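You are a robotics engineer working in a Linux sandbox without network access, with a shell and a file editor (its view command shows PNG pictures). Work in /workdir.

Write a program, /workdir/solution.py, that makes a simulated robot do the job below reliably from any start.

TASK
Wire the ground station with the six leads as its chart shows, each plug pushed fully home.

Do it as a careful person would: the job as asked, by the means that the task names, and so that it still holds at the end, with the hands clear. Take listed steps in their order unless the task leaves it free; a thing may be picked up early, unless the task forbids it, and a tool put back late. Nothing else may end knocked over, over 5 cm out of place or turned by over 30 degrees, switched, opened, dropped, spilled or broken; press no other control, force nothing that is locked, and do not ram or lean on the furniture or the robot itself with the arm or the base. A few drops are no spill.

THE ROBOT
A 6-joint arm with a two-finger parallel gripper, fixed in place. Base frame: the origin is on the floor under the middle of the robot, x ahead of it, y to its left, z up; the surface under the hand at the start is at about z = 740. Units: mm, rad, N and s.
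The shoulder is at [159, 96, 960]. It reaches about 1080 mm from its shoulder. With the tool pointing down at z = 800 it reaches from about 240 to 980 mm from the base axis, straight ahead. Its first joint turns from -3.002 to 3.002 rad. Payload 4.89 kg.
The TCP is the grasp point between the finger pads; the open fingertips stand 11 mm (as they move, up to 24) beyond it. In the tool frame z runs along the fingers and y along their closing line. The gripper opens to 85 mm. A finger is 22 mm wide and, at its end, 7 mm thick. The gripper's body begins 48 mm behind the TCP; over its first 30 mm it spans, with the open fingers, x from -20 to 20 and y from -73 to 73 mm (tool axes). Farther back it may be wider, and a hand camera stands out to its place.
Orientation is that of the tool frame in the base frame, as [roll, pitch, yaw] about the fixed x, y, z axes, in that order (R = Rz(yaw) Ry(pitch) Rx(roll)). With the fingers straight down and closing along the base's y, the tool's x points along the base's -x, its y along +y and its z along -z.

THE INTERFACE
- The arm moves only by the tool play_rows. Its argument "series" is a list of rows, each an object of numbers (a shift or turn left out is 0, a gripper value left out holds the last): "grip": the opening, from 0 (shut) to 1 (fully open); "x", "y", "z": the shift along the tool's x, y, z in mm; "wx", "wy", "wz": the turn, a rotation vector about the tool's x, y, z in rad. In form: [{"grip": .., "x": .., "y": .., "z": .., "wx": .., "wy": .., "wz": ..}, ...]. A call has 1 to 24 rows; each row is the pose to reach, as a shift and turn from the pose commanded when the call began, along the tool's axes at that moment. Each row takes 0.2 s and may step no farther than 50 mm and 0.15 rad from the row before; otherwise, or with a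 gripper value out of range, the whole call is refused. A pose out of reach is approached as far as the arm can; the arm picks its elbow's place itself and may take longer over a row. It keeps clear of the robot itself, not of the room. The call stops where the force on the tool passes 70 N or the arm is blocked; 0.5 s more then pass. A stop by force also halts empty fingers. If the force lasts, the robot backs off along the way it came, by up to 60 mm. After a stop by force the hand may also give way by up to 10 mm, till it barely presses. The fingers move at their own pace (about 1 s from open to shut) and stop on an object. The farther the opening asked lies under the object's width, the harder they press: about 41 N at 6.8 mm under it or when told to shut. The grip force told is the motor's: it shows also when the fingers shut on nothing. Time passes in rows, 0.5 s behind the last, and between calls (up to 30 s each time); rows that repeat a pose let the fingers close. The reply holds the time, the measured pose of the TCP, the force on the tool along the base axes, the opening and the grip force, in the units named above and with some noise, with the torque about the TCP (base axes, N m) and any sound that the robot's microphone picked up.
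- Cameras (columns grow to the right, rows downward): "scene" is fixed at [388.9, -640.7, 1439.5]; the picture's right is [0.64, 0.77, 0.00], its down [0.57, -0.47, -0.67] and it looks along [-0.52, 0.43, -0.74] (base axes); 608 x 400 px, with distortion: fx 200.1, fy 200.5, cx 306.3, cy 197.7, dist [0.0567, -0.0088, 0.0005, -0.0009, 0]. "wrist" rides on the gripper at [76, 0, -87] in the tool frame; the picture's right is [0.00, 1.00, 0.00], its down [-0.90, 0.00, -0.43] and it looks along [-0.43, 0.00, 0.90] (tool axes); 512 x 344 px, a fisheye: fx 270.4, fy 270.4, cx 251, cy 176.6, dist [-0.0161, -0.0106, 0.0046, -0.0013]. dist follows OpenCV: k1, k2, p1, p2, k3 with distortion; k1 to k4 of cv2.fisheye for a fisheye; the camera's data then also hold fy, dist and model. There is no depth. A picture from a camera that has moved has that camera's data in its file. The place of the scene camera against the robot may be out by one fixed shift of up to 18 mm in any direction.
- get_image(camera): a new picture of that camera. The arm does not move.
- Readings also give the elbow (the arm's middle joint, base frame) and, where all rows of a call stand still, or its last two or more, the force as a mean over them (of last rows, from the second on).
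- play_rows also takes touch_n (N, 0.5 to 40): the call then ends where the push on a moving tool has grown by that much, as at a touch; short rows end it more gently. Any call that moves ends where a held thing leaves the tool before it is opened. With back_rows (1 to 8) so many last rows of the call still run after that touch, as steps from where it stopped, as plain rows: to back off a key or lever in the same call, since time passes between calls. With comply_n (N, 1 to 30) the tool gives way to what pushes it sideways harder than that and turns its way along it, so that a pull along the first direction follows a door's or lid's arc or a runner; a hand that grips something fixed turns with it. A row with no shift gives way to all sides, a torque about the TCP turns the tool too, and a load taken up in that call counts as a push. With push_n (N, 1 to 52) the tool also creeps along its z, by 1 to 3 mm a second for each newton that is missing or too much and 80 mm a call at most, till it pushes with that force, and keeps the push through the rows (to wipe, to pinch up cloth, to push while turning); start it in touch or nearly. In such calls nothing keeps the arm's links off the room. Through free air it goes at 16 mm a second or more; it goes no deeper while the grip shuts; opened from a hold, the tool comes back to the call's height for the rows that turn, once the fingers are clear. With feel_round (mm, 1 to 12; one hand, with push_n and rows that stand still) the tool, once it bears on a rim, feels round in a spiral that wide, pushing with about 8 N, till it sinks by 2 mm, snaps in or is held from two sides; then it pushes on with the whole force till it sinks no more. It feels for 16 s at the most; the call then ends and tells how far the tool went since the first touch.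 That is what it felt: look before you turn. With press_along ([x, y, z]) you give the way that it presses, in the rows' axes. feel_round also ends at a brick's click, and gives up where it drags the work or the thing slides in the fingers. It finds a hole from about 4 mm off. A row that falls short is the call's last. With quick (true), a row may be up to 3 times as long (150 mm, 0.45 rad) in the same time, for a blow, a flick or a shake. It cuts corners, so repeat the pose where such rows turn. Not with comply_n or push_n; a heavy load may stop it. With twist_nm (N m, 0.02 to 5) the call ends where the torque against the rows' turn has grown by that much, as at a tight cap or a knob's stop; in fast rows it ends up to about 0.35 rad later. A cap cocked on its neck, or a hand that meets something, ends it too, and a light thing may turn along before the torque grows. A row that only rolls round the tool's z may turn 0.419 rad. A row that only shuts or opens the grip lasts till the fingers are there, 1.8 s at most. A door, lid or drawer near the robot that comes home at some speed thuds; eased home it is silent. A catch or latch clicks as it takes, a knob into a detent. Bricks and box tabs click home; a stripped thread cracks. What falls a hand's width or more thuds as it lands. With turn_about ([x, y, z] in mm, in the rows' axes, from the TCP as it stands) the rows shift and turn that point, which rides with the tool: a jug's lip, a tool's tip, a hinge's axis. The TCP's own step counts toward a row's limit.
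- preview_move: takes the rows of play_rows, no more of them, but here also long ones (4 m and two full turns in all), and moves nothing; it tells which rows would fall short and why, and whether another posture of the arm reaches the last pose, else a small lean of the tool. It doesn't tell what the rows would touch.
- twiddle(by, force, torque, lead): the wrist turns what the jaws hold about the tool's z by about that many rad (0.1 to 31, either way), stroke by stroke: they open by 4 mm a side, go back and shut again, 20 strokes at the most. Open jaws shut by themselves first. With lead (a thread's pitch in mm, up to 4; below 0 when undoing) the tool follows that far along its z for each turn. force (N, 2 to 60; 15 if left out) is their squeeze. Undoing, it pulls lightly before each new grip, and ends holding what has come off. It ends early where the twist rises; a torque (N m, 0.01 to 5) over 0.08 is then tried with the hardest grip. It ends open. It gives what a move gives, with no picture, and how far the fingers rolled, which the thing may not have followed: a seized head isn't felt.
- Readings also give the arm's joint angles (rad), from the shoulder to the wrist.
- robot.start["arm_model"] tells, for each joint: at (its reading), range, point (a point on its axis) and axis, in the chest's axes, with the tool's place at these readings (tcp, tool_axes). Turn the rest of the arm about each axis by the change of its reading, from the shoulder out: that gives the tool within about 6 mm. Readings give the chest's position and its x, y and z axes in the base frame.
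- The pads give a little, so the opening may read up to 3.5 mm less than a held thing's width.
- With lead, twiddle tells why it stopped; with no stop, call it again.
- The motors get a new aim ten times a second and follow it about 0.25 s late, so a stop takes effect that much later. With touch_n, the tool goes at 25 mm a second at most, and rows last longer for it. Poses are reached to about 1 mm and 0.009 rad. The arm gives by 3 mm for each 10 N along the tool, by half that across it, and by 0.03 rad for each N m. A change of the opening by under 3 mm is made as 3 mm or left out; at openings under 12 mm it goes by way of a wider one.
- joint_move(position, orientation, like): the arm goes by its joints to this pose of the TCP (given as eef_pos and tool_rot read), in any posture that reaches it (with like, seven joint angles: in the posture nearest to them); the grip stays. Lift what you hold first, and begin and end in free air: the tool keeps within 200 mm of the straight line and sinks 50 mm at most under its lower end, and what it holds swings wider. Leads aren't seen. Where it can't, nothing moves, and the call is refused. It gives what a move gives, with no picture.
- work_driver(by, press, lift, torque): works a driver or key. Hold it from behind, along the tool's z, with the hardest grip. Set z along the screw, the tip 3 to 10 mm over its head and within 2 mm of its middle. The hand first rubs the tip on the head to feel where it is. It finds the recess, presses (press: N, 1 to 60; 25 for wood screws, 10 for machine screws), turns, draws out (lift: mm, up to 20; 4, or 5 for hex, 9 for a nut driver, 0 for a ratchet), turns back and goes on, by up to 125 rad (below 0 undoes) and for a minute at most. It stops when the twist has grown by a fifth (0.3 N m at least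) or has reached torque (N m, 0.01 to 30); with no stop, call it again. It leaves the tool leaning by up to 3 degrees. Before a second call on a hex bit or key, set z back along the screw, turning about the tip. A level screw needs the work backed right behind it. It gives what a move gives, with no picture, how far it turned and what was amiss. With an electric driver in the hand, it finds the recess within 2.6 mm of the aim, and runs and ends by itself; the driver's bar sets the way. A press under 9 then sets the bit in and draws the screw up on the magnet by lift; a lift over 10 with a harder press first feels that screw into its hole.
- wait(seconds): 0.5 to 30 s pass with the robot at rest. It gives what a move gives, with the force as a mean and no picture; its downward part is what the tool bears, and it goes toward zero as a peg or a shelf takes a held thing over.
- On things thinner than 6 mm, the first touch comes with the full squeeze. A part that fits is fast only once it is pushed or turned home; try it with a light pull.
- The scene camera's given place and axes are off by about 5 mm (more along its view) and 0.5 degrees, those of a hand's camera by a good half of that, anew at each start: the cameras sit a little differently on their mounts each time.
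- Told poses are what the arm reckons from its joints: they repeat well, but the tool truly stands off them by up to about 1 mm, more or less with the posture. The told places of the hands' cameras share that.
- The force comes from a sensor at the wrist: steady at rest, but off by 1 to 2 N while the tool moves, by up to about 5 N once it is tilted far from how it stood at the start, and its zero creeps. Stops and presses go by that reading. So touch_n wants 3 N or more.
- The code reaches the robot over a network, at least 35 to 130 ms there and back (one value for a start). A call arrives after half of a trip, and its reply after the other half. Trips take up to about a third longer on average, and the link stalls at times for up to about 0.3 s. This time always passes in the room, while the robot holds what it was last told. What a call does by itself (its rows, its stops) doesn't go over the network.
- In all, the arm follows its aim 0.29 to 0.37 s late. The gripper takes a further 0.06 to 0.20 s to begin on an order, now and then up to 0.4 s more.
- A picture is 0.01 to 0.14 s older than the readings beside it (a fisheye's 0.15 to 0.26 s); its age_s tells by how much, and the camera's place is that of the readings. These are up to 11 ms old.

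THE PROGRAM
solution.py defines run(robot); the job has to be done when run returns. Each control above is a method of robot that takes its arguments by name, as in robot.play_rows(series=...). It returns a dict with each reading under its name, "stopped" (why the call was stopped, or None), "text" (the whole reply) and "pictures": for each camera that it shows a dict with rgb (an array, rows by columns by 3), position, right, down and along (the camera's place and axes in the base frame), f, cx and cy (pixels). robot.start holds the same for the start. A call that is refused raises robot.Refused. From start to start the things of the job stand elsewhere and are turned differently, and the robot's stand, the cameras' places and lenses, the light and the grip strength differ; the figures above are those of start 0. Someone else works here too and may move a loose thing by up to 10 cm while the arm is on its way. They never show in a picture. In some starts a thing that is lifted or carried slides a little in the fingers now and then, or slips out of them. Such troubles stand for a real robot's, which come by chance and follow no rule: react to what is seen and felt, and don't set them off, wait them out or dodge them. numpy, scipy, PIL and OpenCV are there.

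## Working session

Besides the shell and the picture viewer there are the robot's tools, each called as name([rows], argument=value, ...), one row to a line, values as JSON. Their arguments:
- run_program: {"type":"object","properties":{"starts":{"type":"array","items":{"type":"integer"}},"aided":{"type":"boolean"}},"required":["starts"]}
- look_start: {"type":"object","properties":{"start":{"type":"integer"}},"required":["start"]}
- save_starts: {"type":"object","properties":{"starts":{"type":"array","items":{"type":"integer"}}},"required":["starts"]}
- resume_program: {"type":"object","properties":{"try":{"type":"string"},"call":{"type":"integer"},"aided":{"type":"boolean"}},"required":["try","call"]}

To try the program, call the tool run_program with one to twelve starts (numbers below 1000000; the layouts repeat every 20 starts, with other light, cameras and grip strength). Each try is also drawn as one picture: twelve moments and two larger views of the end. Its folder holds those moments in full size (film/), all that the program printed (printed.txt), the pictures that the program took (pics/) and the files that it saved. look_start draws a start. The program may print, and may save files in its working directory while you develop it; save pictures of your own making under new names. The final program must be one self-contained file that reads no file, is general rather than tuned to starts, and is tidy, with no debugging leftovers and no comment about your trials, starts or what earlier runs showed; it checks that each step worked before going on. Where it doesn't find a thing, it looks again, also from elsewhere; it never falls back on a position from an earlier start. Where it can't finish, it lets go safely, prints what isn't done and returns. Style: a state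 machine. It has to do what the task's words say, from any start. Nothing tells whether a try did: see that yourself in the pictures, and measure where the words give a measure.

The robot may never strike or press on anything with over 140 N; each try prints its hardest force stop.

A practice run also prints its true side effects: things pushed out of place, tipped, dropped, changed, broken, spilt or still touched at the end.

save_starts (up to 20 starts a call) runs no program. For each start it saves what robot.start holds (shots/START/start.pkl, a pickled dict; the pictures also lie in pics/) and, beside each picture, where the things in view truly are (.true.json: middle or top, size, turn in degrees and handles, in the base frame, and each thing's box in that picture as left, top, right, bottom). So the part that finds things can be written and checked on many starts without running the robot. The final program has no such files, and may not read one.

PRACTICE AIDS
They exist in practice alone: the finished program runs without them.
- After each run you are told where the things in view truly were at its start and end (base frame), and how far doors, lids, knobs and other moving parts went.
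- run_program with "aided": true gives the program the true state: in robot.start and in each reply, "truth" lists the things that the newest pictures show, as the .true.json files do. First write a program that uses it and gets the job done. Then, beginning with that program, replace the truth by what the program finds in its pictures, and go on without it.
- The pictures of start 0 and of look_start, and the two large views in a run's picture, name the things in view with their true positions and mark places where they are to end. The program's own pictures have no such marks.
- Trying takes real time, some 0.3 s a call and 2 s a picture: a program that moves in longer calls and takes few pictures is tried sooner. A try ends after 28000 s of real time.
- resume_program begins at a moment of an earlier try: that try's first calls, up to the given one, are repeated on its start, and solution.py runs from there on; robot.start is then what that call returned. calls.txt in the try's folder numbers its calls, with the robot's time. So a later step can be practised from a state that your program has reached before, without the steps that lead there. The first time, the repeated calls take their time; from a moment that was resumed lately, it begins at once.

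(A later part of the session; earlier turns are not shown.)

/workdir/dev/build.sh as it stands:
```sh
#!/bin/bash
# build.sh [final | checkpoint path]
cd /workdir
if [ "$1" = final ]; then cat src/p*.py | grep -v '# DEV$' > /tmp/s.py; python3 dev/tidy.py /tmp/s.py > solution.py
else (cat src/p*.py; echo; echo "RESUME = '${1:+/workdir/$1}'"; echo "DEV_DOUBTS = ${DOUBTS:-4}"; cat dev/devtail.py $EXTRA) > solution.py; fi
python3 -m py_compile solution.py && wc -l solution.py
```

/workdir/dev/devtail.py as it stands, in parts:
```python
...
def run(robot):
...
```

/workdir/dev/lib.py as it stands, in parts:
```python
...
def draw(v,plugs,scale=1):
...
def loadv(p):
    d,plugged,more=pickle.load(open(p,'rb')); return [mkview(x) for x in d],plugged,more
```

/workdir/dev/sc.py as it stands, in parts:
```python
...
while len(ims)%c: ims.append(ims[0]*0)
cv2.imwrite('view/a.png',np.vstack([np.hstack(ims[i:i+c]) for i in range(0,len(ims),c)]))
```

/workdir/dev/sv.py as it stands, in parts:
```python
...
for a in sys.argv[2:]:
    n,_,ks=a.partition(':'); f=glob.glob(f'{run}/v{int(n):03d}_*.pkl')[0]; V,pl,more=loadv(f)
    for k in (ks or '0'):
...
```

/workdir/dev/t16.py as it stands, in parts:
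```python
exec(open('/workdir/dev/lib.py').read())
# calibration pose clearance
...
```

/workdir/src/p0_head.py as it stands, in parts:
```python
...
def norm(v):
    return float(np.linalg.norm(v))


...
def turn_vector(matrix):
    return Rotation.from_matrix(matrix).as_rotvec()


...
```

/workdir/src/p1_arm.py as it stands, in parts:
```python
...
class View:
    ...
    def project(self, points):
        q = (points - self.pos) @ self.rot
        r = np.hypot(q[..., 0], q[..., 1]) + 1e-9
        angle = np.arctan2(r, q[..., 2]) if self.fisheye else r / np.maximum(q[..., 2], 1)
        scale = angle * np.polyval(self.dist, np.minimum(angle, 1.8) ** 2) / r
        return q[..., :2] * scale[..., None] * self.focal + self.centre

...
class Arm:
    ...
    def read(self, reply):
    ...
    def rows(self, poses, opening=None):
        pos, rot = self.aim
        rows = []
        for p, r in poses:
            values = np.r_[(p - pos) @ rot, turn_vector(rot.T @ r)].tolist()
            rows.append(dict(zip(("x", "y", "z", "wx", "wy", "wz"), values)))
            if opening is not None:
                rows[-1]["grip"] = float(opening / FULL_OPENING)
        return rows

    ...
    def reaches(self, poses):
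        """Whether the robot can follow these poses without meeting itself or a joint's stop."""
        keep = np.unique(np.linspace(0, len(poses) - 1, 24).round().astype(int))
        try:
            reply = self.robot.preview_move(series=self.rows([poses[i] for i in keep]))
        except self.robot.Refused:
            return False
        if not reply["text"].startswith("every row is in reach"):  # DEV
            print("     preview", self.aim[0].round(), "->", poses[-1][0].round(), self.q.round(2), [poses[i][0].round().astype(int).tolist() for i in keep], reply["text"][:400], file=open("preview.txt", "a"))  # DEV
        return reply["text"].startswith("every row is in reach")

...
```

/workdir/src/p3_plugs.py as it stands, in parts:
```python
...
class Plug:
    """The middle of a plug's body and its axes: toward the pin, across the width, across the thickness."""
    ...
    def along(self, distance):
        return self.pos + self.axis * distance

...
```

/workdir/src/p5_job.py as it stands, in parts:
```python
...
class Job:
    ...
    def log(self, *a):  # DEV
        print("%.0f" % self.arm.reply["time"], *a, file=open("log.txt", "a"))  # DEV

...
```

```bash
cd /workdir; cut -c1-260 runs/020_start20/log.txt; cut -c1-1100 runs/020_start20/preview.txt | head; tail -3 runs/020_start20/calls.txt
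```

```text
27 calib 6 base [-641. -204.  220.]
27 [call 21]
55 survey 1 n 7 scene 1
55   seats
55 -> MODEM USB d(-83.9 -123.8 4.0 h-7 t-0 r0 m0.85) spot None held d(-3.3 -0.0 26.1 h-0 t-36 r-0 m0.00) w 16.0 cost 1.4 q6 -2.94 lean 0 [[-180.0, -60.0, 390.0]]
81   near 2 2 d(-84.2 -123.5 4.0 h-8 t-0 r0 m0.97) [-0.3  0.3  0. ]
86   down False [ 1.1  0.4 -0.3] [-0.1 -0.3  0.2] [ 0.001 -0.002  0.   ]
88   shut 15.9 [ 1.1  0.2 -0.8] [-0.1 -0.2  0.2]
89   lifted 15.9 [ 0.4  0.4 -1.1]
89    lifted 3 slide 0.2 m0.87
89 NO CARRY
96 [call 74]
121 survey 4 n 7 scene 2
121   seats
121 -> MODEM USB d(-138.2 -122.6 4.0 h-18 t-0 r0 m0.85) spot None held d(-2.5 -0.0 26.0 h-0 t-32 r-0 m0.00) w 16.0 cost 1.3 q6 -2.81 lean 0 [[-180.0, -60.0, 390.0]]
146   near 5 2 d(-138.7 -122.5 4.0 h-19 t-0 r0 m0.97) [-0.5  0.1  0. ]
151   down False [ 0.6  0.5 -0.5] [ 0.1 -0.2  0.3] [ 0.002  0.001 -0.006]
153   shut 15.9 [ 0.7  0.6 -0.4] [ 0.1 -0.4  0.4]
155   lifted 15.9 [ 1.1  0.4 -0.8]
155    lifted 6 slide 1.1 m0.86
155 NO CARRY
161 [call 124]
161 ABORT
     preview [-167. -630.  274.] -> [-23.   0.  93.] [-1.75  0.32  1.53  1.89  1.52 -0.97] [[-167, -616, 274], [-160, -446, 276], [-154, -277, 278], [-150, -164, 232], [-150, -164, 112], [-103, -167, 27], [-109, -166, 47], [-150, -164, 112], [-103, -167, 27], [-104, -167, 81], [-111, -167, 159], [-117, -167, 236], [-124, -167, 313], [-130, -167, 390], [-142, -140, 390], [-155, -113, 390], [-168, -87, 390], [-180, -60, 390], [-172, -60, 300], [-165, -60, 210], [-133, -38, 172], [-102, -16, 135], [-60, 0, 102], [-23, 0, 93]] would fall short: row 5, 6, 7, 8, 9, 10, 11, 12, 13 (row 5: joint 6 at its end (1 is at the shoulder); short by 4.0 mm and 0.192 rad; another posture of the arm reaches the last pose)
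     preview [-167. -630.  274.] -> [-23.   0.  93.] [-1.75  0.32  1.53  1.89  1.52 -0.97] [[-167, -616, 274], [-160, -446, 276], [-154, -277, 278], [-150, -164, 232], [-150, -164, 112], [-103, -167, 27], [-109, -166, 47], [-150, -164, 112], [-103, -167, 27], [-104, -167, 81], [-111, -167, 159], [-117, -167, 236], [-124, -167, 313], [-130, -167, 390], [-140, -136, 390], [-150, -106, 390], [-160, -75, 390], [-161, -60, 345], [-154, -60, 255], [-139, -51, 194], [-117, -32, 162], [-95, -14, 130], [-60, 0, 102], [-23, 0, 93]] would fall short: row 5, 6, 7, 8, 9, 10, 11, 12, 13 (row 5: joint 6 at its end (1 is at the shoulder); short by 4.0 mm and 0.192 rad; another posture of the arm reaches the last pose)
     preview [-167. -630.  274.] -> [-23.   0.  93.] [-1.75  0.32  1.53  1.89  1.52 -0.97] [[-167, -616, 274], [-160, -446, 276], [-154, -277, 278], [-150, -164, 232], [-150, -164, 112], [-103, -167, 27], [-109, -166, 47], [-150, -164, 112], [-103, -167, 27], [-104, -167, 81], [-111, -167, 159], [-117, -167, 236], [-127, -167, 351], [-131, -151, 390], [-132, -121, 390], [-134, -90, 390], [-135, -60, 390], [-128, -60, 300], [-120, -60, 210], [-109, -44, 182], [-98, -28, 155], [-86, -12, 127], [-60, 0, 102], [-23, 0, 93]] would fall short: row 5, 6, 7, 8, 9, 10, 11, 12, 13 (row 5: joint 6 at its end (1 is at the shoulder); short by 4.0 mm and 0.192 rad; another posture of the arm reaches the last pose)
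     preview [-167. -630.  274.] -> [-23.   0.  92.] [-1.75  0.32  1.53  1.89  1.52 -0.97] [[-167, -616, 274], [-158, -446, 276], [-150, -277, 278], [-144, -164, 225], [-144, -164, 115], [-102, -167, 27], [-107, -166, 48], [-144, -164, 115], [-102, -167, 27], [-103, -167, 83], [-111, -167, 165], [-118, -167, 247], [-125, -167, 329], [-133, -160, 390], [-146, -133, 390], [-158, -107, 390], [-171, -80, 390], [-178, -60, 368], [-171, -60, 278], [-158, -55, 201], [-129, -35, 167], [-100, -15, 132], [-60, 0, 101], [-23, 0, 92]] would fall short: row 5, 6, 7, 8, 9, 10, 11, 12, 13 (row 5: joint 6 at its end (1 is at the shoulder); short by 4.0 mm and 0.192 rad; another posture of the arm reaches the last pose)
     preview [-167. -630.  274.] -> [-23.   0.  92.] [-1.75  0.32  1.53  1.89  1.52 -0.97] [[-167, -616, 274], [-158, -446, 276], [-150, -277, 278], [-144, -164, 225], [-144, -164, 115], [-102, -167, 27], [-107, -166, 48], [-144, -164, 115], [-102, -167, 27], [-103, -167, 83], [-111, -167, 165], [-118, -167, 247], [-125, -167, 329], [-132, -159, 390], [-142, -129, 390], [-152, -98, 390], [-162, -68, 390], [-159, -60, 322], [-152, -60, 232], [-135, -47, 188], [-114, -30, 158], [-94, -13, 128], [-60, 0, 101], [-23, 0, 92]] would fall short: row 5, 6, 7, 8, 9, 10, 11, 12, 13 (row 5: joint 6 at its end (1 is at the shoulder); short by 4.0 mm and 0.192 rad; another posture of the arm reaches the last pose)
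     preview [-167. -630.  274.] -> [-23.   0.  92.] [-1.75  0.32  1.53  1.89  1.52 -0.97] [[-167, -616, 274], [-158, -446, 276], [-150, -277, 278], [-144, -164, 225], [-144, -164, 115], [-102, -167, 27], [-107, -166, 48], [-144, -164, 115], [-102, -167, 27], [-103, -167, 83], [-111, -167, 165], [-118, -167, 247], [-128, -167, 370], [-131, -144, 390], [-132, -113, 390], [-134, -83, 390], [-133, -60, 368], [-126, -60, 278], [-117, -56, 203], [-107, -41, 177], [-97, -26, 151], [-86, -11, 125], [-60, 0, 101], [-23, 0, 92]] would fall short: row 5, 6, 7, 8, 9, 10, 11, 12, 13 (row 5: joint 6 at its end (1 is at the shoulder); short by 4.0 mm and 0.192 rad; another posture of the arm reaches the last pose)
     preview [-167. -630.  274.] -> [-22.  -0.  94.] [-1.75  0.32  1.53  1.89  1.52 -0.97] [[-167, -616, 274], [-163, -446, 276], [-159, -276, 278], [-156, -163, 237], [-156, -163, 107], [-110, -166, 46], [-156, -163, 107], [-104, -166, 26], [-110, -166, 46], [-104, -166, 44], [-108, -166, 116], [-114, -166, 189], [-123, -166, 299], [-129, -166, 372], [-139, -147, 390], [-152, -120, 390], [-164, -93, 390], [-177, -67, 390], [-174, -60, 322], [-167, -60, 232], [-139, -42, 179], [-104, -18, 138], [-59, 0, 103], [-22, 0, 94]] would fall short: row 5, 6, 7, 8, 9, 10, 11, 12, 13 (row 5: joint 6 at its end (1 is at the shoulder); short by 4.0 mm and 0.192 rad; another posture of the arm reaches the last pose)
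     preview [-167. -630.  274.] -> [-22.  -0.  94.] [-1.75  0.32  1.53  1.89  1.52 -0.97] [[-167, -616, 274], [-163, -446, 276], [-159, -276, 278], [-156, -163, 237], [-156, -163, 107], [-110, -166, 46], [-156, -163, 107], [-104, -166, 26], [-110, -166, 46], [-104, -166, 44], [-108, -166, 116], [-114, -166, 189], [-123, -166, 299], [-129, -166, 372], [-138, -144, 390], [-148, -113, 390], [-158, -83, 390], [-163, -60, 368], [-156, -60, 278], [-144, -55, 201], [-120, -35, 167], [-96, -15, 133], [-59, 0, 103], [-22, 0, 94]] would fall short: row 5, 6, 7, 8, 9, 10, 11, 12, 13 (row 5: joint 6 at its end (1 is at the shoulder); short by 4.0 mm and 0.192 rad; another posture of the arm reaches the last pose)
     preview [-167. -630.  274.] -> [-22.  -0.  94.] [-1.75  0.32  1.53  1.89  1.52 -0.97] [[-167, -616, 274], [-163, -446, 276], [-159, -276, 278], [-156, -163, 237], [-156, -163, 107], [-110, -166, 46], [-110, -166, 46], [-156, -163, 107], [-104, -166, 26], [-105, -166, 80], [-111, -166, 153], [-117, -166, 226], [-123, -166, 299], [-129, -166, 372], [-131, -144, 390], [-132, -113, 390], [-134, -83, 390], [-133, -60, 368], [-122, -60, 232], [-111, -47, 188], [-99, -30, 159], [-87, -13, 130], [-59, 0, 103], [-22, 0, 94]] would fall short: row 5, 6, 7, 8, 9, 10, 11, 12, 13 (row 5: joint 6 at its end (1 is at the shoulder); short by 4.0 mm and 0.192 rad; another posture of the arm reaches the last pose)
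     preview [ -96. -120.   63.] -> [-23.   0.  93.] [-0.81  0.56  2.33  3.49  1.73 -2.93] [[-99, -120, 83], [-105, -120, 144], [-111, -120, 206], [-120, -120, 288], [-126, -120, 349], [-131, -119, 390], [-136, -114, 390], [-140, -109, 390], [-144, -104, 390], [-149, -97, 390], [-154, -92, 390], [-158, -87, 390], [-162, -82, 390], [-166, -77, 390], [-170, -72, 390], [-176, -65, 390], [-180, -60, 390], [-174, -60, 322], [-169, -60, 255], [-157, -55, 201], [-133, -38, 172], [-102, -16, 135], [-78, 0, 107], [-23, 0, 93]] would fall short: row 15, 16, 17, 18, 19, 20, 21, 22, 23 (row 15: joint 6 at its end (1 is at the shoulder); short by 2.0 mm and 2.618 rad; another posture of the arm reaches the last pose)
122 157.9 s play_rows
123 159.5 s play_rows
124 161.2 s play_rows
```

```bash
cd /workdir && python3 - <<'EOF'
p='/workdir/src/p1_arm.py'; s=open(p).read()
s=s.replace('''        rows = []
        for p, r in poses:
            values = np.r_[(p - pos) @ rot, turn_vector(rot.T @ r)].tolist()
''','''        rows, last = [], np.zeros(3)
        for p, r in poses:
            spin = turn_vector(rot.T @ r)
            last = min(spin, spin * (1 - math.tau / max(norm(spin), 1e-9)), key=lambda s: norm(s - last))
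            values = np.r_[(p - pos) @ rot, last].tolist()
''')
s=s.replace('''[poses[i][0].round().astype(int).tolist() for i in keep], reply["text"][:400]''','''poses[keep[int(reply["text"].split("(row ")[1].split(":")[0]) - 1]][0].round(), reply["text"][:400].split("(row")[1]''')
open(p,'w').write(s)
EOF
DOUBTS=3 dev/build.sh
```

```text
1323 solution.py
```

run_program(starts=[9,23,20,36], aided=true)

```text
start 9: the program ran to its end; ended at 1479 s after 1172 calls; force stops 0; side effects: none; picture: runs/021_start9/film.png
truly, at the start (base frame, mm): power lead middle [604.0, -92.0, 743.0]; power plug middle [716.0, -122.0, 746.0], turned 64.0 degrees; power plug middle [697.0, -161.0, 746.0], turned 64.0 degrees; power lead middle [379.0, -269.0, 743.0]; power plug middle [485.0, -316.0, 746.0], turned 55.0 degrees; power plug middle [460.0, -352.0, 746.0], turned 55.0 degrees; power lead middle [292.0, -322.0, 743.0]; power plug middle [385.0, -392.0, 746.0], turned 42.0 degrees; power plug middle [353.0, -421.0, 746.0], turned 42.0 degrees; video lead middle [440.0, -195.0, 743.0]; video plug middle [553.0, -231.0, 746.0], turned 62.0 degrees; video plug middle [532.0, -269.0, 746.0], turned 62.0 degrees; video lead middle [302.0, -411.0, 743.0]; video plug middle [384.0, -499.0, 746.0], turned 23.0 degrees; video plug middle [343.0, -516.0, 746.0], turned 23.0 degrees; data lead middle [505.0, -140.0, 742.0]
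truly, at the end (base frame, mm): power lead middle [617.0, -341.0, 825.0]; power plug middle [713.0, -253.0, 797.0], turned -45.0 degrees; power plug middle [525.0, -439.0, 800.0], turned -135.0 degrees; power lead middle [487.0, -552.0, 826.0]; power plug middle [478.0, -488.0, 797.0], turned -45.0 degrees; power plug middle [397.0, -568.0, 797.0], turned -135.0 degrees; power lead middle [546.0, -413.0, 801.0]; power plug middle [568.0, -397.0, 797.0], turned -45.0 degrees; power plug middle [502.0, -464.0, 797.0], turned -45.0 degrees; video lead middle [703.0, -316.0, 813.0]; video plug middle [687.0, -279.0, 794.0], turned -45.0 degrees; video plug middle [617.0, -349.0, 795.0], turned -45.0 degrees; video lead middle [516.0, -472.0, 819.0]; video plug middle [427.0, -539.0, 795.0], turned -135.0 degrees; video plug middle [593.0, -373.0, 795.0], turned 137.0 degrees; data lead middle [717.0, -302.0, 829.0]
All six leads are plugged in.

start 23: the program ran to its end; ended at 1228 s after 999 calls; force stops 0; side effects: none; picture: runs/021_start23/film.png
truly, at the start (base frame, mm): power lead middle [542.0, -127.0, 743.0]; power plug middle [636.0, -195.0, 746.0], turned 43.0 degrees; power plug middle [604.0, -225.0, 746.0], turned 43.0 degrees; power lead middle [388.0, -398.0, 743.0]; power plug middle [467.0, -483.0, 746.0], turned 32.0 degrees; power plug middle [430.0, -506.0, 746.0], turned 32.0 degrees; power lead middle [248.0, -406.0, 742.0]; power plug middle [347.0, -467.0, 746.0], turned 47.0 degrees; power plug middle [317.0, -499.0, 746.0], turned 47.0 degrees; video lead middle [458.0, -321.0, 743.0]; video plug middle [549.0, -402.0, 746.0], turned 26.0 degrees; video plug middle [509.0, -421.0, 746.0], turned 26.0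 degrees; video lead middle [229.0, -552.0, 743.0]; video plug middle [306.0, -641.0, 746.0], turned 30.0 degrees; video plug middle [268.0, -663.0, 746.0], turned 30.0 degrees; data lead middle [442.0, -238.0, 742.0]
truly, at the end (base frame, mm): power lead middle [592.0, -460.0, 875.0]; power plug middle [677.0, -359.0, 797.0], turned 45.0 degrees; power plug middle [491.0, -546.0, 797.0], turned -135.0 degrees; power lead middle [548.0, -583.0, 813.0]; power plug middle [533.0, -504.0, 797.0], turned 45.0 degrees; power plug middle [467.0, -570.0, 797.0], turned -135.0 degrees; power lead middle [449.0, -657.0, 817.0]; power plug middle [443.0, -594.0, 797.0], turned -45.0 degrees; power plug middle [362.0, -675.0, 797.0], turned -135.0 degrees; video lead middle [639.0, -404.0, 819.0]; video plug middle [581.0, -456.0, 795.0], turned -135.0 degrees; video plug middle [652.0, -385.0, 795.0], turned 134.0 degrees; video lead middle [478.0, -586.0, 824.0]; video plug middle [391.0, -645.0, 795.0], turned -135.0 degrees; video plug middle [557.0, -479.0, 795.0], turned -136.0 degrees; data lead middle [675.0, -359.0, 817.0]
All six leads are plugged in.

start 20: the program ran to its end; ended at 1525 s after 1179 calls; force stops 0; side effects: none; picture: runs/021_start20/film.png
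truly, at the start (base frame, mm): power lead middle [472.0, -187.0, 743.0]; power plug middle [583.0, -222.0, 746.0], turned 62.0 degrees; power plug middle [562.0, -261.0, 746.0], turned 62.0 degrees; power lead middle [273.0, -443.0, 743.0]; power plug middle [382.0, -473.0, 746.0], turned 70.0 degrees; power plug middle [367.0, -515.0, 746.0], turned 70.0 degrees; power lead middle [175.0, -444.0, 743.0]; power plug middle [284.0, -483.0, 746.0], turned 59.0 degrees; power plug middle [262.0, -521.0, 746.0], turned 59.0 degrees; video lead middle [349.0, -299.0, 743.0]; video plug middle [433.0, -381.0, 746.0], turned 35.0 degrees; video plug middle [397.0, -407.0, 746.0], turned 35.0 degrees; video lead middle [102.0, -528.0, 743.0]; video plug middle [207.0, -581.0, 746.0], turned 53.0 degrees; video plug middle [181.0, -616.0, 746.0], turned 53.0 degrees; data lead middle [425.0, -258.0, 742.0]
truly, at the end (base frame, mm): power lead middle [520.0, -461.0, 868.0]; power plug middle [606.0, -359.0, 797.0], turned 45.0 degrees; power plug middle [420.0, -546.0, 797.0], turned -135.0 degrees; power lead middle [468.0, -579.0, 797.0]; power plug middle [462.0, -503.0, 797.0], turned 45.0 degrees; power plug middle [396.0, -570.0, 797.0], turned -135.0 degrees; power lead middle [383.0, -660.0, 838.0]; power plug middle [372.0, -594.0, 797.0], turned -45.0 degrees; power plug middle [291.0, -674.0, 797.0], turned -135.0 degrees; video lead middle [597.0, -409.0, 822.0]; video plug middle [511.0, -455.0, 795.0], turned -134.0 degrees; video plug middle [581.0, -385.0, 795.0], turned -47.0 degrees; video lead middle [411.0, -582.0, 826.0]; video plug middle [321.0, -645.0, 795.0], turned -134.0 degrees; video plug middle [486.0, -479.0, 794.0], turned -45.0 degrees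; data lead middle [610.0, -414.0, 817.0]
All six leads are plugged in.

start 36: the program ran to its end; ended at 1241 s after 982 calls; force stops 0; side effects: none; picture: runs/021_start36/film.png
truly, at the start (base frame, mm): power lead middle [559.0, -60.0, 742.0]; power plug middle [639.0, -144.0, 746.0], turned 32.0 degrees; power plug middle [601.0, -168.0, 746.0], turned 32.0 degrees; power lead middle [412.0, -375.0, 743.0]; power plug middle [512.0, -435.0, 746.0], turned 48.0 degrees; power plug middle [482.0, -468.0, 746.0], turned 48.0 degrees; power lead middle [259.0, -434.0, 743.0]; power plug middle [374.0, -446.0, 746.0], turned 73.0 degrees; power plug middle [361.0, -488.0, 746.0], turned 73.0 degrees; video lead middle [501.0, -269.0, 743.0]; video plug middle [590.0, -347.0, 746.0], turned 38.0 degrees; video plug middle [555.0, -375.0, 746.0], turned 38.0 degrees; video lead middle [258.0, -524.0, 743.0]; video plug middle [349.0, -600.0, 746.0], turned 40.0 degrees; video plug middle [315.0, -628.0, 746.0], turned 40.0 degrees; data lead middle [526.0, -192.0, 742.0]
truly, at the end (base frame, mm): power lead middle [623.0, -420.0, 849.0]; power plug middle [713.0, -324.0, 797.0], turned -46.0 degrees; power plug middle [526.0, -510.0, 797.0], turned -134.0 degrees; power lead middle [579.0, -548.0, 808.0]; power plug middle [568.0, -468.0, 797.0], turned 45.0 degrees; power plug middle [502.0, -535.0, 797.0], turned -135.0 degrees; power lead middle [495.0, -614.0, 828.0]; power plug middle [478.0, -559.0, 797.0], turned 46.0 degrees; power plug middle [397.0, -639.0, 797.0], turned -135.0 degrees; video lead middle [691.0, -385.0, 832.0]; video plug middle [687.0, -349.0, 795.0], turned 46.0 degrees; video plug middle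 [617.0, -420.0, 794.0], turned -135.0 degrees; video lead middle [546.0, -558.0, 831.0]; video plug middle [593.0, -444.0, 795.0], turned -45.0 degrees; video plug middle [427.0, -609.0, 795.0], turned -134.0 degrees; data lead middle [715.0, -379.0, 821.0]
All six leads are plugged in.
```

```bash
cd /workdir; cp -r src old/src_v2a; cat > dev/short.sh <<'EOF'
#!/bin/bash
# short.sh run : only the notable lines
grep -E -- '->|RIM|MISS|SHORT|MOVED|NO |BLOCKED|ABORT|PULL|LOST|SLID|REP' $1/log.txt | sed -E 's/ spot None//; s/ held [pvd]\([^)]*t(-?[0-9]+) [^)]*\)/ t\1/; s/(lean -?[0-9]\.?[0-9]?)[0-9]*/\1/; s/ \[\[.*//' | cut -c1-${2:-150}
EOF
chmod +x dev/short.sh; for s in 9 20; do dev/short.sh runs/021_start$s; echo; done; grep seats runs/021_start9/log.txt | tail -4
```

```text
52 -> MODEM USB d(-126.2 -82.5 4.0 h19 t-0 r0 m0.87) t-36 w 16.0 cost 1.0 q6 2.98 lean 0
106 RIM 5
116 RIM 6
128 RIM 7
140 RIM 8
179 -> RECORDER USB d(-130.6 -128.8 12.2 h-147 t10 r88 m0.82) t-41 w 8.0 cost 1.1 q6 -0.28 lean 1.5
219 RIM 13
230 RIM 14
243 RIM 15
254 RIM 16
266 RIM 17
277 RIM 18
288 RIM 19
298 RIM 20
312 RIM 21
343 -> RECORDER USB d(-137.9 -113.2 4.0 h-134 t-0 r0 m0.84) t-36 w 16.0 cost 1.4 q6 -0.44 lean 0
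408 -> MONITOR 12V p(-136.3 -445.8 6.0 h-2 t-0 r0 m0.81) t-36 w 12.0 cost 0.0 q6 2.66 lean 0
458 BLOCKED in insert the arm fell short [ -21. -518.   91.] [-4.  1. 32.] 11.8 scene 9
464 BLOCKED in put_down the arm fell short [ -82. -533.   93.] [-2.  0.  1.] 11.8 scene 10
492 -> MONITOR 12V p(-109.4 -321.5 6.0 h10 t-0 r0 m0.81) t-36 w 12.0 cost 0.4 q6 2.71 lean 0
578 -> POWER 12V p(-123.9 -406.5 10.3 h165 t22 r-0 m0.82) t-36 w 12.0 cost 0.0 q6 -0.08 lean 0
642 -> POWER 5V p(-116.3 -544.9 6.0 h54 t-0 r0 m0.76) t-36 w 12.0 cost 2.0 q6 1.27 lean 0
724 -> RECORDER 5V p(-148.3 -419.7 6.0 h-130 t-0 r0 m0.75) t-36 w 12.0 cost 0.0 q6 -0.91 lean 0
766 RIM 46
804 -> RECORDER IN v(-118.6 -212.7 6.0 h16 t-0 r0 m0.85) t-36 w 12.0 cost 0.0 q6 2.83 lean 0
862 RIM 51
872 RIM 52
884 RIM 53
893 RIM 54
906 RIM 55
914 RIM 56
924 RIM 57
932 RIM 58
944 RIM 59
976 -> RECORDER IN v(-106.7 -263.6 6.0 h-167 t-0 r0 m0.85) t-32 w 12.0 cost 0.5 q6 -0.21 lean 0
1052 -> RECEIVER OUT v(-145.5 -220.0 6.0 h-139 t-0 r0 m0.82) t-36 w 12.0 cost 0.0 q6 -0.46 lean 0
1089 RIM 68
1098 RIM 69
1138 -> MONITOR IN v(-63.0 -475.2 6.0 h-24 t-0 r0 m0.81) t-36 w 12.0 cost 0.8 q6 -2.99 lean 0
1184 RIM 74
1222 -> RECORDER OUT v(-195.5 -397.7 12.3 h179 t19 r5 m0.90) t-36 w 12.0 cost 0.0 q6 -0.31 lean 0
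1257 RIM 79
1267 RIM 80
1276 RIM 81
1286 RIM 82
1326 -> POWER 9V p(-77.5 -19.1 6.0 h19 t-0 r0 m0.82) t-36 w 12.0 cost 0.8 q6 2.97 lean 0
1412 -> RECEIVER 9V p(-125.4 -210.3 6.0 h109 t-0 r0 m0.80) t-36 w 12.0 cost 0.0 q6 0.89 lean 0

55 -> MODEM USB d(-84.0 -123.7 4.0 h-7 t-0 r0 m0.86) t-36 w 16.0 cost 1.4 q6 -2.94 lean 0
149 -> RECORDER USB d(-108.0 -74.6 4.0 h141 t-0 r0 m0.86) t-36 w 16.0 cost 0.7 q6 0.44 lean 0
225 -> MONITOR 12V p(-129.4 -430.3 6.0 h14 t-0 r0 m0.80) t-36 w 12.0 cost 0.0 q6 2.05 lean 0
308 -> POWER 12V p(-116.7 -510.6 21.3 h-159 t11 r7 m0.80) t-36 w 12.0 cost 0.0 q6 -0.93 lean 0
376 -> POWER 5V p(-59.7 -352.1 6.0 h24 t-0 r0 m0.80) t-36 w 12.0 cost 0.0 q6 2.09 lean 0
461 -> RECORDER 5V p(-105.4 -382.1 6.0 h-135 t-0 r0 m0.78) t-32 w 12.0 cost 0.3 q6 -1.05 lean 0
529 -> RECORDER IN v(-109.3 -209.9 6.0 h-10 t-0 r0 m0.86) t-36 w 12.0 cost 0.4 q6 2.95 lean 0
622 -> RECEIVER OUT v(-112.5 -191.1 10.6 h-152 t12 r1 m0.86) t-36 w 12.0 cost 0.0 q6 -0.56 lean 0
656 RIM 33
665 RIM 34
674 RIM 35
683 RIM 36
692 RIM 37
701 RIM 38
709 RIM 39
718 RIM 40
727 RIM 41
760 -> RECEIVER OUT v(-140.5 -94.6 6.0 h141 t-0 r0 m0.83) t-36 w 12.0 cost 0.4 q6 0.41 lean 0
800 RIM 46
808 RIM 47
817 RIM 48
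825 RIM 49
837 RIM 50
846 RIM 51
855 RIM 52
863 RIM 53
872 RIM 54
905 -> RECEIVER OUT v(-154.1 -145.9 6.0 h152 t-0 r0 m0.85) t-36 w 12.0 cost 0.7 q6 0.16 lean 0
975 -> MONITOR IN v(-127.5 -512.3 6.0 h7 t-0 r0 m0.85) t-36 w 12.0 cost 0.0 q6 2.10 lean 0
1062 -> RECORDER OUT v(-97.9 -472.3 14.1 h-135 t18 r61 m0.85) t-36 w 12.0 cost 0.1 q6 -1.33 lean 0
1102 RIM 67
1112 RIM 68
1123 RIM 69
1134 RIM 70
1145 RIM 71
1156 RIM 72
1173 RIM 73
1191 RIM 74
1210 RIM 75
1245 -> RECORDER OUT v(-145.5 -365.1 14.0 h127 t21 r-12 m0.85) t-41 w 12.0 cost 0.5 q6 0.29 lean 0
1312 -> POWER 9V p(-101.3 -34.0 6.0 h17 t-0 r0 m0.84) t-36 w 12.0 cost 0.0 q6 2.88 lean 0
1369 RIM 84
1379 RIM 85
1389 RIM 86
1398 RIM 87
1439 -> RECEIVER 9V p(-106.9 -264.9 8.0 h-136 t5 r10 m0.78) t-36 w 12.0 cost 0.0 q6 -0.86 lean 0
1477 RIM 92
1485 RIM 93

1222   seats -3.7/0.81 0.5/0.67 -4.0/0.62 -0.7/0.81 -0.1/0.71 1.1/0.67 1.4/0.73 -1.0/0.79 -1.2/0.81
1326   seats -4.0/0.80 0.0/0.65 -4.3/0.60 -0.7/0.81 -0.3/0.78 0.0/0.74 1.7/0.69 2.0/0.68 -0.2/0.76 -1.3/0.81
1412   seats -3.9/0.80 0.2/0.65 -4.2/0.63 -0.8/0.79 -0.5/0.79 0.1/0.75 1.8/0.68 2.7/0.67 0.6/0.71 -0.7/0.80 -1.6/0.81
1479   seats -3.9/0.82 -0.4/0.79 0.9/0.69 -4.1/0.52 -0.3/0.77 -0.2/0.70 0.3/0.68 2.0/0.70 2.8/0.64 1.5/0.71 -0.2/0.78 -1.0/0.81
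```

View /workdir/runs/021_start9/film.png

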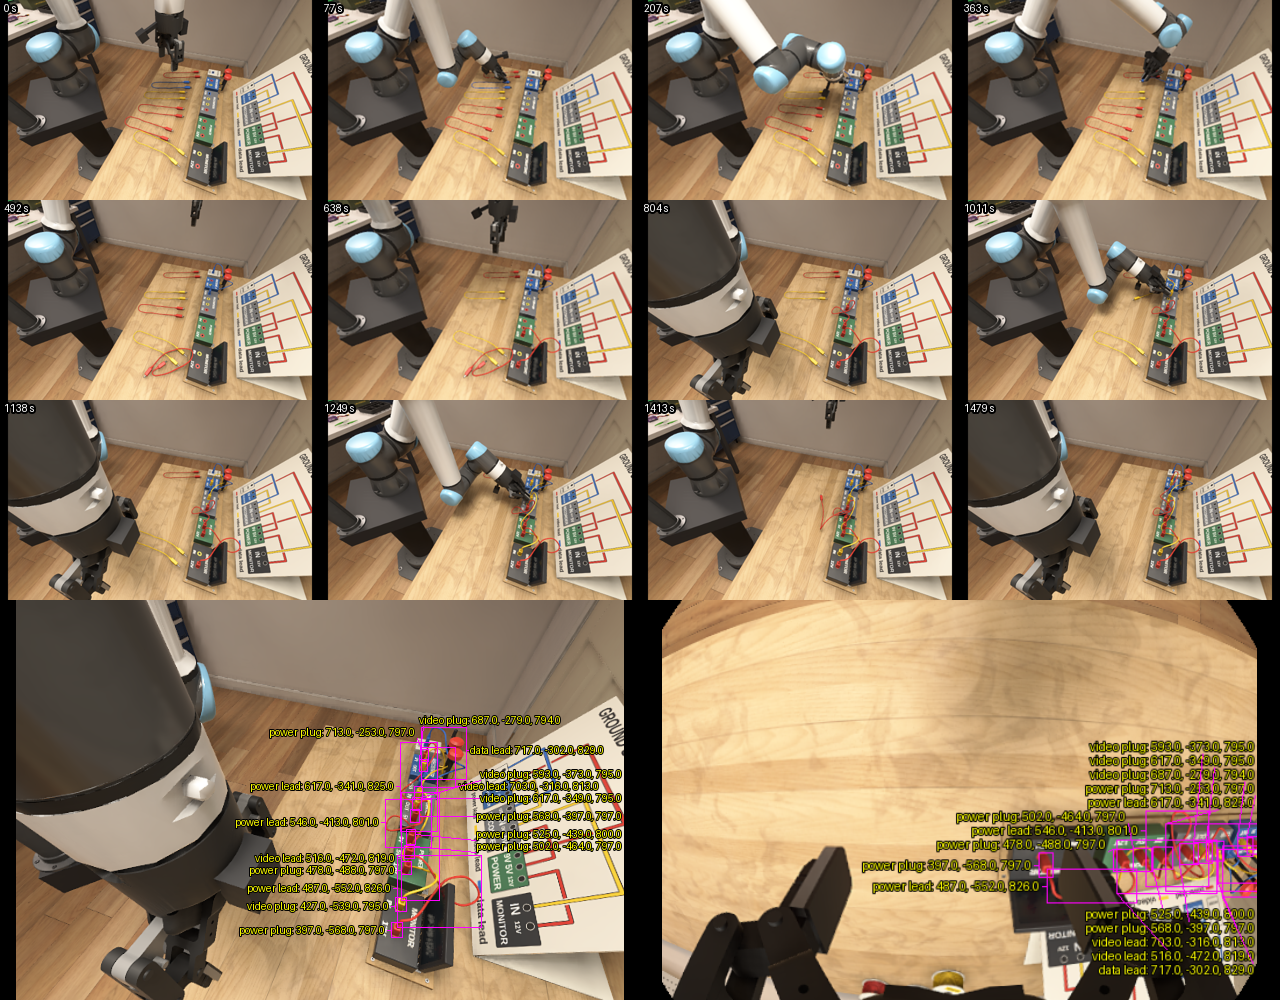

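```bash
cd /workdir && grep -vE 'survey|seats|call|ends|open|away|lifted [0-9.]+ \[|RIM' runs/021_start9/log.txt | sed -E 's/ spot None.*//; s/\[ /[/g; s/  +/ /g' | cut -c1-175 | sed -n '1,200p' | grep -vE 'down|carried' 
```

```text
27 calib 6 base [-639. -355. 220.]
52 -> MODEM USB d(-126.2 -82.5 4.0 h19 t-0 r0 m0.87)
75 near 2 2 d(-126.7 -82.6 6.6 h18 t-5 r1 m0.98) [-0.5 -0. 2.6]
81 shut 15.9 [-1. 0. 0.9] [0.4 -0.1 0.2]
83 lifted 3 slide 0.4 m0.89
96 hover 4 slide 0.9 m0.51
106 push 1.7/0.1 -0.4/2.7 -0.7/7.4 -0.8/11.3 -1.2/16.4 -1.5/20.0 -1.8/23.9 [-1.3 1.4] [-4. 2.8]
116 push 1.9/-0.2 -1.2/0.4 -1.3/4.1 -1.5/10.4 -1.6/14.6 -1.7/18.2 -1.8/23.2 [0.2 -0.1] [-5.2 -2.2]
128 push 1.9/0.3 -1.1/-0.5 -1.6/3.5 -1.5/8.0 -1.7/11.6 -2.0/16.8 -2.5/20.2 -3.3/22.9 [-0.2 0.2] [-4.3 -0.3]
140 push 2.3/0.2 -0.6/-0.2 -2.8/-0.2 -3.1/5.6 -3.2/9.7 -3.3/13.6 -3.4/18.7 -3.6/22.9 [-0.7 0.2] [-4.2 -3.1]
155 push 1.2/0.0 -0.7/0.1 -3.1/2.3 -4.4/4.5 -5.3/7.3 -6.7/9.1 -7.1/13.0 -8.0/16.8 -12.0/13.9S -12.1/18.2 -12.3/21.9 [0.6 0.2] [-0.8 -1.7]
179 -> RECORDER USB d(-130.6 -128.8 12.2 h-147 t10 r88 m0.82)
194 near 10 2 d(-130.9 -128.7 12.1 h-147 t7 r86 m0.96) [-0.3 0. -0.1]
201 shut 9.2 [0.3 -0.9 -0.2] [-0. 0.3 0.6]
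202 lifted 11 slide 1.3 m0.39
210 hover 12 slide 5.5 m0.28
219 push 1.3/-0.3 -1.2/0.1 -3.6/0.4 -4.2/6.5 -4.4/11.4 -4.7/19.4 -4.9/24.4 [1.3 -1.4] [-5.2 0.6]
230 push 1.3/0.7 -0.8/0.6 -3.7/0.5 -4.1/4.9 -4.2/10.8 -4.6/18.9 -4.7/23.9 [-0.2 -1.4] [-5.3 -0.5]
243 push 1.2/0.4 -0.7/0.6 -3.4/1.7 -4.9/4.5 -6.1/6.9 -7.7/10.9 -8.6/14.0 -10.2/16.0 -10.5/23.7 [0.7 -1.4] [-3.8 2. ]
254 push 1.9/0.2 -1.1/0.4 -3.3/1.1 -4.1/5.8 -4.2/11.2 -4.4/18.9 -4.6/24.0 [-0.3 -1.3] [-5.3 2. ]
266 push 2.3/0.9 -0.7/1.0 -2.7/1.0 -4.5/3.5 -5.7/6.6 -7.6/9.4 -8.3/14.1 -10.2/15.9 -10.5/22.7 [0.6 -0.3] [-0.7 4.1]
277 push 1.5/-0.4 -0.6/-0.2 -2.8/0.2 -3.3/7.3 -3.3/13.4 -3.4/18.9 -3.5/26.7 [-0.1 -2.1] [-5.7 2.1]
288 push 2.0/0.4 -0.8/0.3 -2.9/1.2 -4.4/3.6 -4.6/11.7 -4.8/16.7 -4.9/22.2 [-0. -1.] [-4.1 1.4]
298 push 1.8/0.6 -0.4/0.6 -3.3/0.4 -3.9/4.3 -4.1/11.2 -4.2/16.5 -4.3/24.4 [0.6 -1.1] [-4. 1.8]
312 push 1.9/0.5 -0.9/1.2 -3.0/0.7 -4.3/5.4 -5.6/8.3 -7.1/10.4 -8.2/15.0 -9.2/18.4 -10.5/23.4 [0.7 1. ] [-2.6 5.1]
343 -> RECORDER USB d(-137.9 -113.2 4.0 h-134 t-0 r0 m0.84)
355 near 23 2 d(-138.2 -113.5 4.0 h-134 t-0 r0 m0.93) [-0.3 -0.3 0. ]
361 shut 15.9 [-0.5 -0.8 0.3] [0.2 -0.4 0.3]
363 lifted 24 slide 0.8 m0.87
369 hover 25 slide -0.3 m0.64
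383 push 1.6/0.3 -1.5/0.1 -3.3/1.3 -4.7/4.5 -5.3/7.5 -6.7/10.3 -7.6/14.2 -8.5/18.3 -12.0/15.2S -12.1/19.0 -12.3/22.8 [-0. 0.4] [-1.8 0.2]
408 -> MONITOR 12V p(-136.3 -445.8 6.0 h-2 t-0 r0 m0.81)
429 near 27 2 p(-135.5 -445.3 6.0 h-3 t-0 r0 m0.88) [0.8 0.5 0. ]
435 shut 12.6 [-1.1 0.1 1.6] [0.3 -0.2 -0.2]
437 lifted 28 slide 13.2 m0.76
457 hover 29 slide 13.4 m0.76
458 BLOCKED in insert the arm fell short [-21. -518. 91.] [-4. 1. 32.] 11.8 scene 9
492 -> MONITOR 12V p(-109.4 -321.5 6.0 h10 t-0 r0 m0.81)
514 near 31 2 p(-108.9 -320.8 6.0 h10 t-0 r0 m0.90) [0.5 0.7 0. ]
521 shut 11.8 [-0.9 -1.1 0.5] [0.1 -0.1 -0.2]
523 lifted 32 slide 0.4 m0.71
543 hover 33 slide 1.7 m0.87
553 push 1.8/2.1 0.5/4.4 0.0/8.0 -1.7/10.2 -2.8/14.0 -6.7/10.8S -6.9/17.1 -6.9/21.9 [0.8 0.8] [4. 0.9]
578 -> POWER 12V p(-123.9 -406.5 10.3 h165 t22 r-0 m0.82)
592 near 35 2 p(-124.0 -406.1 11.2 h165 t22 r2 m0.94) [-0.1 0.4 0.8]
598 shut 11.8 [0.1 -0.8 1. ] [0.3 -0.4 -0.1]
600 lifted 36 slide -0.0 m0.85
606 hover 37 slide -0.5 m0.84
617 push 1.5/-0.1 -0.3/3.0 -1.3/5.6 -3.3/8.0 -3.7/10.6 -4.7/14.6 -9.3/12.2S -9.4/17.4 -9.4/22.1 [0.1 0.5] [0.3 0.8]
642 -> POWER 5V p(-116.3 -544.9 6.0 h54 t-0 r0 m0.76)
661 near 39 2 p(-115.4 -542.5 6.0 h54 t-0 r0 m0.87) [0.9 2.3 0. ]
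668 shut 11.8 [0. -0.5 1.7] [-0.6 -0.5 -0.1]
669 lifted 40 slide -0.6 m0.61
686 hover 41 slide 0.5 m0.81
698 push 1.7/2.5 0.6/4.8 -1.0/6.9 -2.3/8.2 -3.3/12.7 -7.9/9.2S -8.1/13.6 -8.2/18.5 -8.3/25.1 [0.4 0.4] [-0.6 1.6]
724 -> RECORDER 5V p(-148.3 -419.7 6.0 h-130 t-0 r0 m0.75)
739 near 43 2 p(-148.5 -420.6 6.0 h-130 t-0 r0 m0.80) [-0.2 -0.8 0. ]
746 shut 11.8 [0.2 -1.8 -0.1] [-0.3 -0.2 -0.1]
747 lifted 44 slide 0.0 m0.69
754 hover 45 slide -0.8 m0.76
766 push 1.4/-0.8 -0.6/-0.5 -1.7/5.0 -2.5/7.9 -4.3/10.1 -5.0/13.8 -5.9/18.5 -7.3/20.7 -7.8/24.4 [0.5 0.4] [-0.6 3.9]
779 push 1.4/-0.0 -0.6/2.3 -1.9/5.2 -3.7/7.1 -4.4/11.5 -5.2/15.3 -8.5/13.5S -9.2/18.8 -9.6/22.2 [-0.6 0.5] [-3.6 1.3]
804 -> RECORDER IN v(-118.6 -212.7 6.0 h16 t-0 r0 m0.85)
824 near 48 2 v(-118.4 -212.1 8.5 h16 t-4 r-11 m0.97) [0.2 0.6 2.5]
831 shut 11.8 [-1.7 -0.6 0.6] [-0.4 0. 0.3]
833 lifted 49 slide 0.2 m0.83
854 hover 50 slide 1.2 m0.78
862 push 2.3/-0.4 2.0/6.1 1.9/10.7 1.8/16.1 1.7/20.7 1.5/24.6 [-1.2 0.4] [-6.2 0.6]
872 push 2.0/2.4 1.9/6.5 1.7/10.1 1.2/15.8 1.0/20.4 0.8/24.9 [-0.5 -0.5] [-3.6 -1.2]
884 push 2.0/0.3 1.6/6.3 0.6/9.7 0.4/15.0 -5.1/6.8 -5.8/12.4 -6.3/17.5 -7.6/20.0 -7.8/23.9 [-1.1 0.3] [-5.5 0.9]
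893 push 2.1/1.7 1.8/7.4 1.6/11.4 1.1/17.3 0.9/22.2 [-0.7 -0.4] [-4.3 0.4]
906 push 1.7/0.0 0.2/1.9 -1.4/3.4 -5.1/2.1 -5.3/8.5 -6.0/12.5 -6.4/15.7 -7.0/20.2 -7.2/24.5 [0.2 0.2] [-1.8 2.7]
914 push 2.0/2.1 1.8/5.6 1.7/12.2 1.6/15.6 1.3/21.9 [-1.2 -0.8] [-4. -1.4]
924 push 1.9/2.4 1.8/6.0 1.7/12.2 1.5/16.3 1.4/20.8 1.1/27.5 [-1.1 0.6] [-5.5 1.4]
932 push 1.9/2.8 1.7/6.8 1.5/11.4 1.5/17.2 1.3/21.4 [-0.1 0.1] [-3.8 -0.9]
944 push 2.1/0.7 0.9/4.6 0.8/8.0 -2.6/7.0 -5.5/7.8 -5.6/11.3 -5.8/17.7 -5.9/22.3 [0.3 0.3] [-0.9 1.3]
976 -> RECORDER IN v(-106.7 -263.6 6.0 h-167 t-0 r0 m0.85)
989 near 61 2 v(-107.0 -263.2 9.7 h-168 t0 r-1 m0.96) [-0.4 0.4 3.7]
996 shut 11.8 [1.2 -1.1 -0.3] [-0.1 -0.3 0.6]
997 lifted 62 slide 0.4 m0.80
1011 hover 63 slide -0.9 m0.79
1026 push 2.0/0.5 0.0/3.7 -0.1/7.3 -0.3/11.3 -0.4/16.6 -7.6/6.9 -8.8/10.1 -9.6/13.8 -13.6/9.0S -13.9/15.3 -14.1/19.8 -14.4/24.1 [-2.3 0.4] [-4.4 1.2]
1052 -> RECEIVER OUT v(-145.5 -220.0 6.0 h-139 t-0 r0 m0.82)
1066 near 65 2 v(-145.5 -220.0 9.1 h-139 t-1 r3 m0.83) [0.1 0. 3.1]
1072 shut 11.8 [0.1 -1.7 -0.3] [0.6 0. 0.2]
1074 lifted 66 slide 0.7 m0.81
1080 hover 67 slide -0.5 m0.75
1089 push 1.1/0.3 0.9/4.3 0.8/9.1 0.7/15.2 0.6/18.8 0.3/24.3 [-0.7 -0. ] [-4.1 -1.6]
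1098 push 1.6/0.3 1.0/5.9 0.9/10.6 0.8/15.0 0.6/20.7 0.3/24.2 [-0.7 -0.5] [-4.7 -2. ]
1113 push 2.1/-0.2 -0.9/0.4 -2.3/2.6 -3.4/5.1 -6.5/5.4 -7.4/8.2 -8.5/11.9 -9.3/15.1 -13.3/11.8S -13.4/15.7 -13.6/21.3 [-0.7 0.3] [-3.7 0.9]
1138 -> MONITOR IN v(-63.0 -475.2 6.0 h-24 t-0 r0 m0.81)
1156 near 71 2 v(-61.8 -475.0 6.0 h-25 t-0 r0 m0.84) [1.2 0.2 0. ]
1162 shut 11.8 [-1.9 -1.1 0.4] [0.7 0.3 0.6]
1164 lifted 72 slide 0.7 m0.65
1177 hover 73 slide 1.3 m0.90
1184 push 2.2/0.7 1.8/6.6 1.7/11.4 1.5/15.7 1.4/23.0 [-0.5 -0.8] [-4.2 -0.2]
1198 push 2.1/-0.0 0.3/2.0 -1.9/4.7 -5.2/4.0 -6.3/6.6 -7.1/9.4 -8.0/13.4 -12.1/11.2S -12.2/16.5 -12.3/21.1 [-0.5 0.6] [1.1 0.6]
1222 -> RECORDER OUT v(-195.5 -397.7 12.3 h179 t19 r5 m0.90)
1235 near 76 2 v(-195.7 -397.1 15.4 h179 t20 r5 m0.98) [-0.3 0.6 3.2]
1242 shut 12.6 [0.8 -1.7 -0.2] [-0.1 -0.4 0.5]
1243 lifted 77 slide 1.3 m0.88
1249 hover 78 slide -0.5 m0.82
1257 push 1.2/0.3 1.0/4.4 0.9/9.0 0.3/14.4 0.2/18.8 -0.1/25.3 [-0.7 0. ] [-3.5 -0.5]
1267 push 1.4/-0.2 0.5/3.6 0.2/7.5 0.0/11.1 -0.2/18.1 -0.5/22.2 [-0.5 -0.4] [-1.2 0.5]
1276 push 1.2/0.3 0.7/4.2 0.5/9.3 0.4/12.9 -0.1/18.8 -0.2/23.6 [0.2 -0.5] [-4.4 1.3]
1286 push 1.4/0.6 0.3/4.8 0.1/8.9 -0.2/12.9 -0.3/19.2 -0.6/24.1 [-0.9 0.5] [-3.6 -0.6]
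1301 push 1.4/0.3 -0.8/1.2 -2.4/3.7 -3.7/5.5 -6.6/4.5 -7.7/8.1 -8.8/12.1 -9.7/15.1 -13.7/11.8S -13.8/15.5 -14.1/22.6 [-0.6 0.4] [-3.4 -1.1]
1326 -> POWER 9V p(-77.5 -19.1 6.0 h19 t-0 r0 m0.82)
1348 near 84 2 p(-76.5 -18.1 6.0 h19 t-0 r0 m0.95) [1. 1.1 0. ]
1354 shut 11.8 [-0.6 -1.2 1. ] [0.4 0.2 -0.2]
1356 lifted 85 slide 1.3 m0.77
1376 hover 86 slide 2.1 m0.78
1387 push 2.4/2.8 1.1/5.5 -0.3/7.9 -1.3/11.0 -2.4/15.4 -4.8/14.9 -5.4/18.7S -5.4/24.4 [0.3 0.9] [-1.3 1. ]
1412 -> RECEIVER 9V p(-125.4 -210.3 6.0 h109 t-0 r0 m0.80)
1427 near 88 2 p(-126.0 -208.9 6.0 h110 t-0 r0 m0.96) [-0.6 1.3 0. ]
1434 shut 11.8 [1.3 -2.1 0.1] [-0.1 -0.1 0.6]
1436 lifted 89 slide 0.8 m0.78
1442 hover 90 slide 0.9 m0.64
1454 push 1.8/1.0 0.3/4.8 -0.5/7.2 -2.2/10.0 -3.1/12.5 -3.5/15.7 -7.7/12.9S -7.9/19.1 -8.0/23.8 [0.5 0.4] [-0.8 0.2]
```

```bash
cd /workdir && cat > dev/hv.py <<'EOF'
# hv.py run n... : crops of in-hand/near views with the expected plug drawn
exec(open('/workdir/dev/lib.py').read())
ims=[]; S=float(os.environ.get('S',2)); W=int(os.environ.get('W',80))
for a in sys.argv[1:]:
    if not a[0].isdigit(): run=a; continue
    n,_,ks=a.partition(':'); f=glob.glob(f'{run}/v{int(n):03d}_*.pkl')[0]; V,pl,more=loadv(f)
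    for k in ks or '0':
        v=V[int(k)]; pos,rot=v.hand[0]
        if 'held' in more: h=Plug(**more['held']); P=[Plug(h.kind,pos+rot@h.pos,rot@h.rot)]
        elif 'plug' in more: P=[Plug(**more['plug'])]
        else: P=[]
        c=v.project(P[0].along(5) if P else pos+rot[:,2]*20) if not os.environ.get('AT') else v.project(np.array(eval(os.environ['AT']),float))
        im=draw(v,[] if os.environ.get('N') else P,S); im=cv2.copyMakeBorder(im,*[int(W*S)]*4,cv2.BORDER_CONSTANT)
        x,y=(c*S).astype(int).clip(0,(int(512*S),int(344*S))); im=im[y:y+int(2*W*S),x:x+int(2*W*S)].copy()
        cv2.putText(im,f'{run[-2:]} {n}:{k} {f.split("_")[-1][:-4]}',(3,14),0,0.45,(0,255,255),1); ims.append(im)
c=int(os.environ.get('C',4))
while len(ims)%c: ims.append(ims[0]*0)
cv2.imwrite('view/a.png',np.vstack([np.hstack(ims[i:i+c]) for i in range(0,len(ims),c)]))
EOF
python3 dev/hv.py runs/021_start9 27:01 28 29 10:0 11 12 15 85 86 50 53
```

```text
(no output)
```

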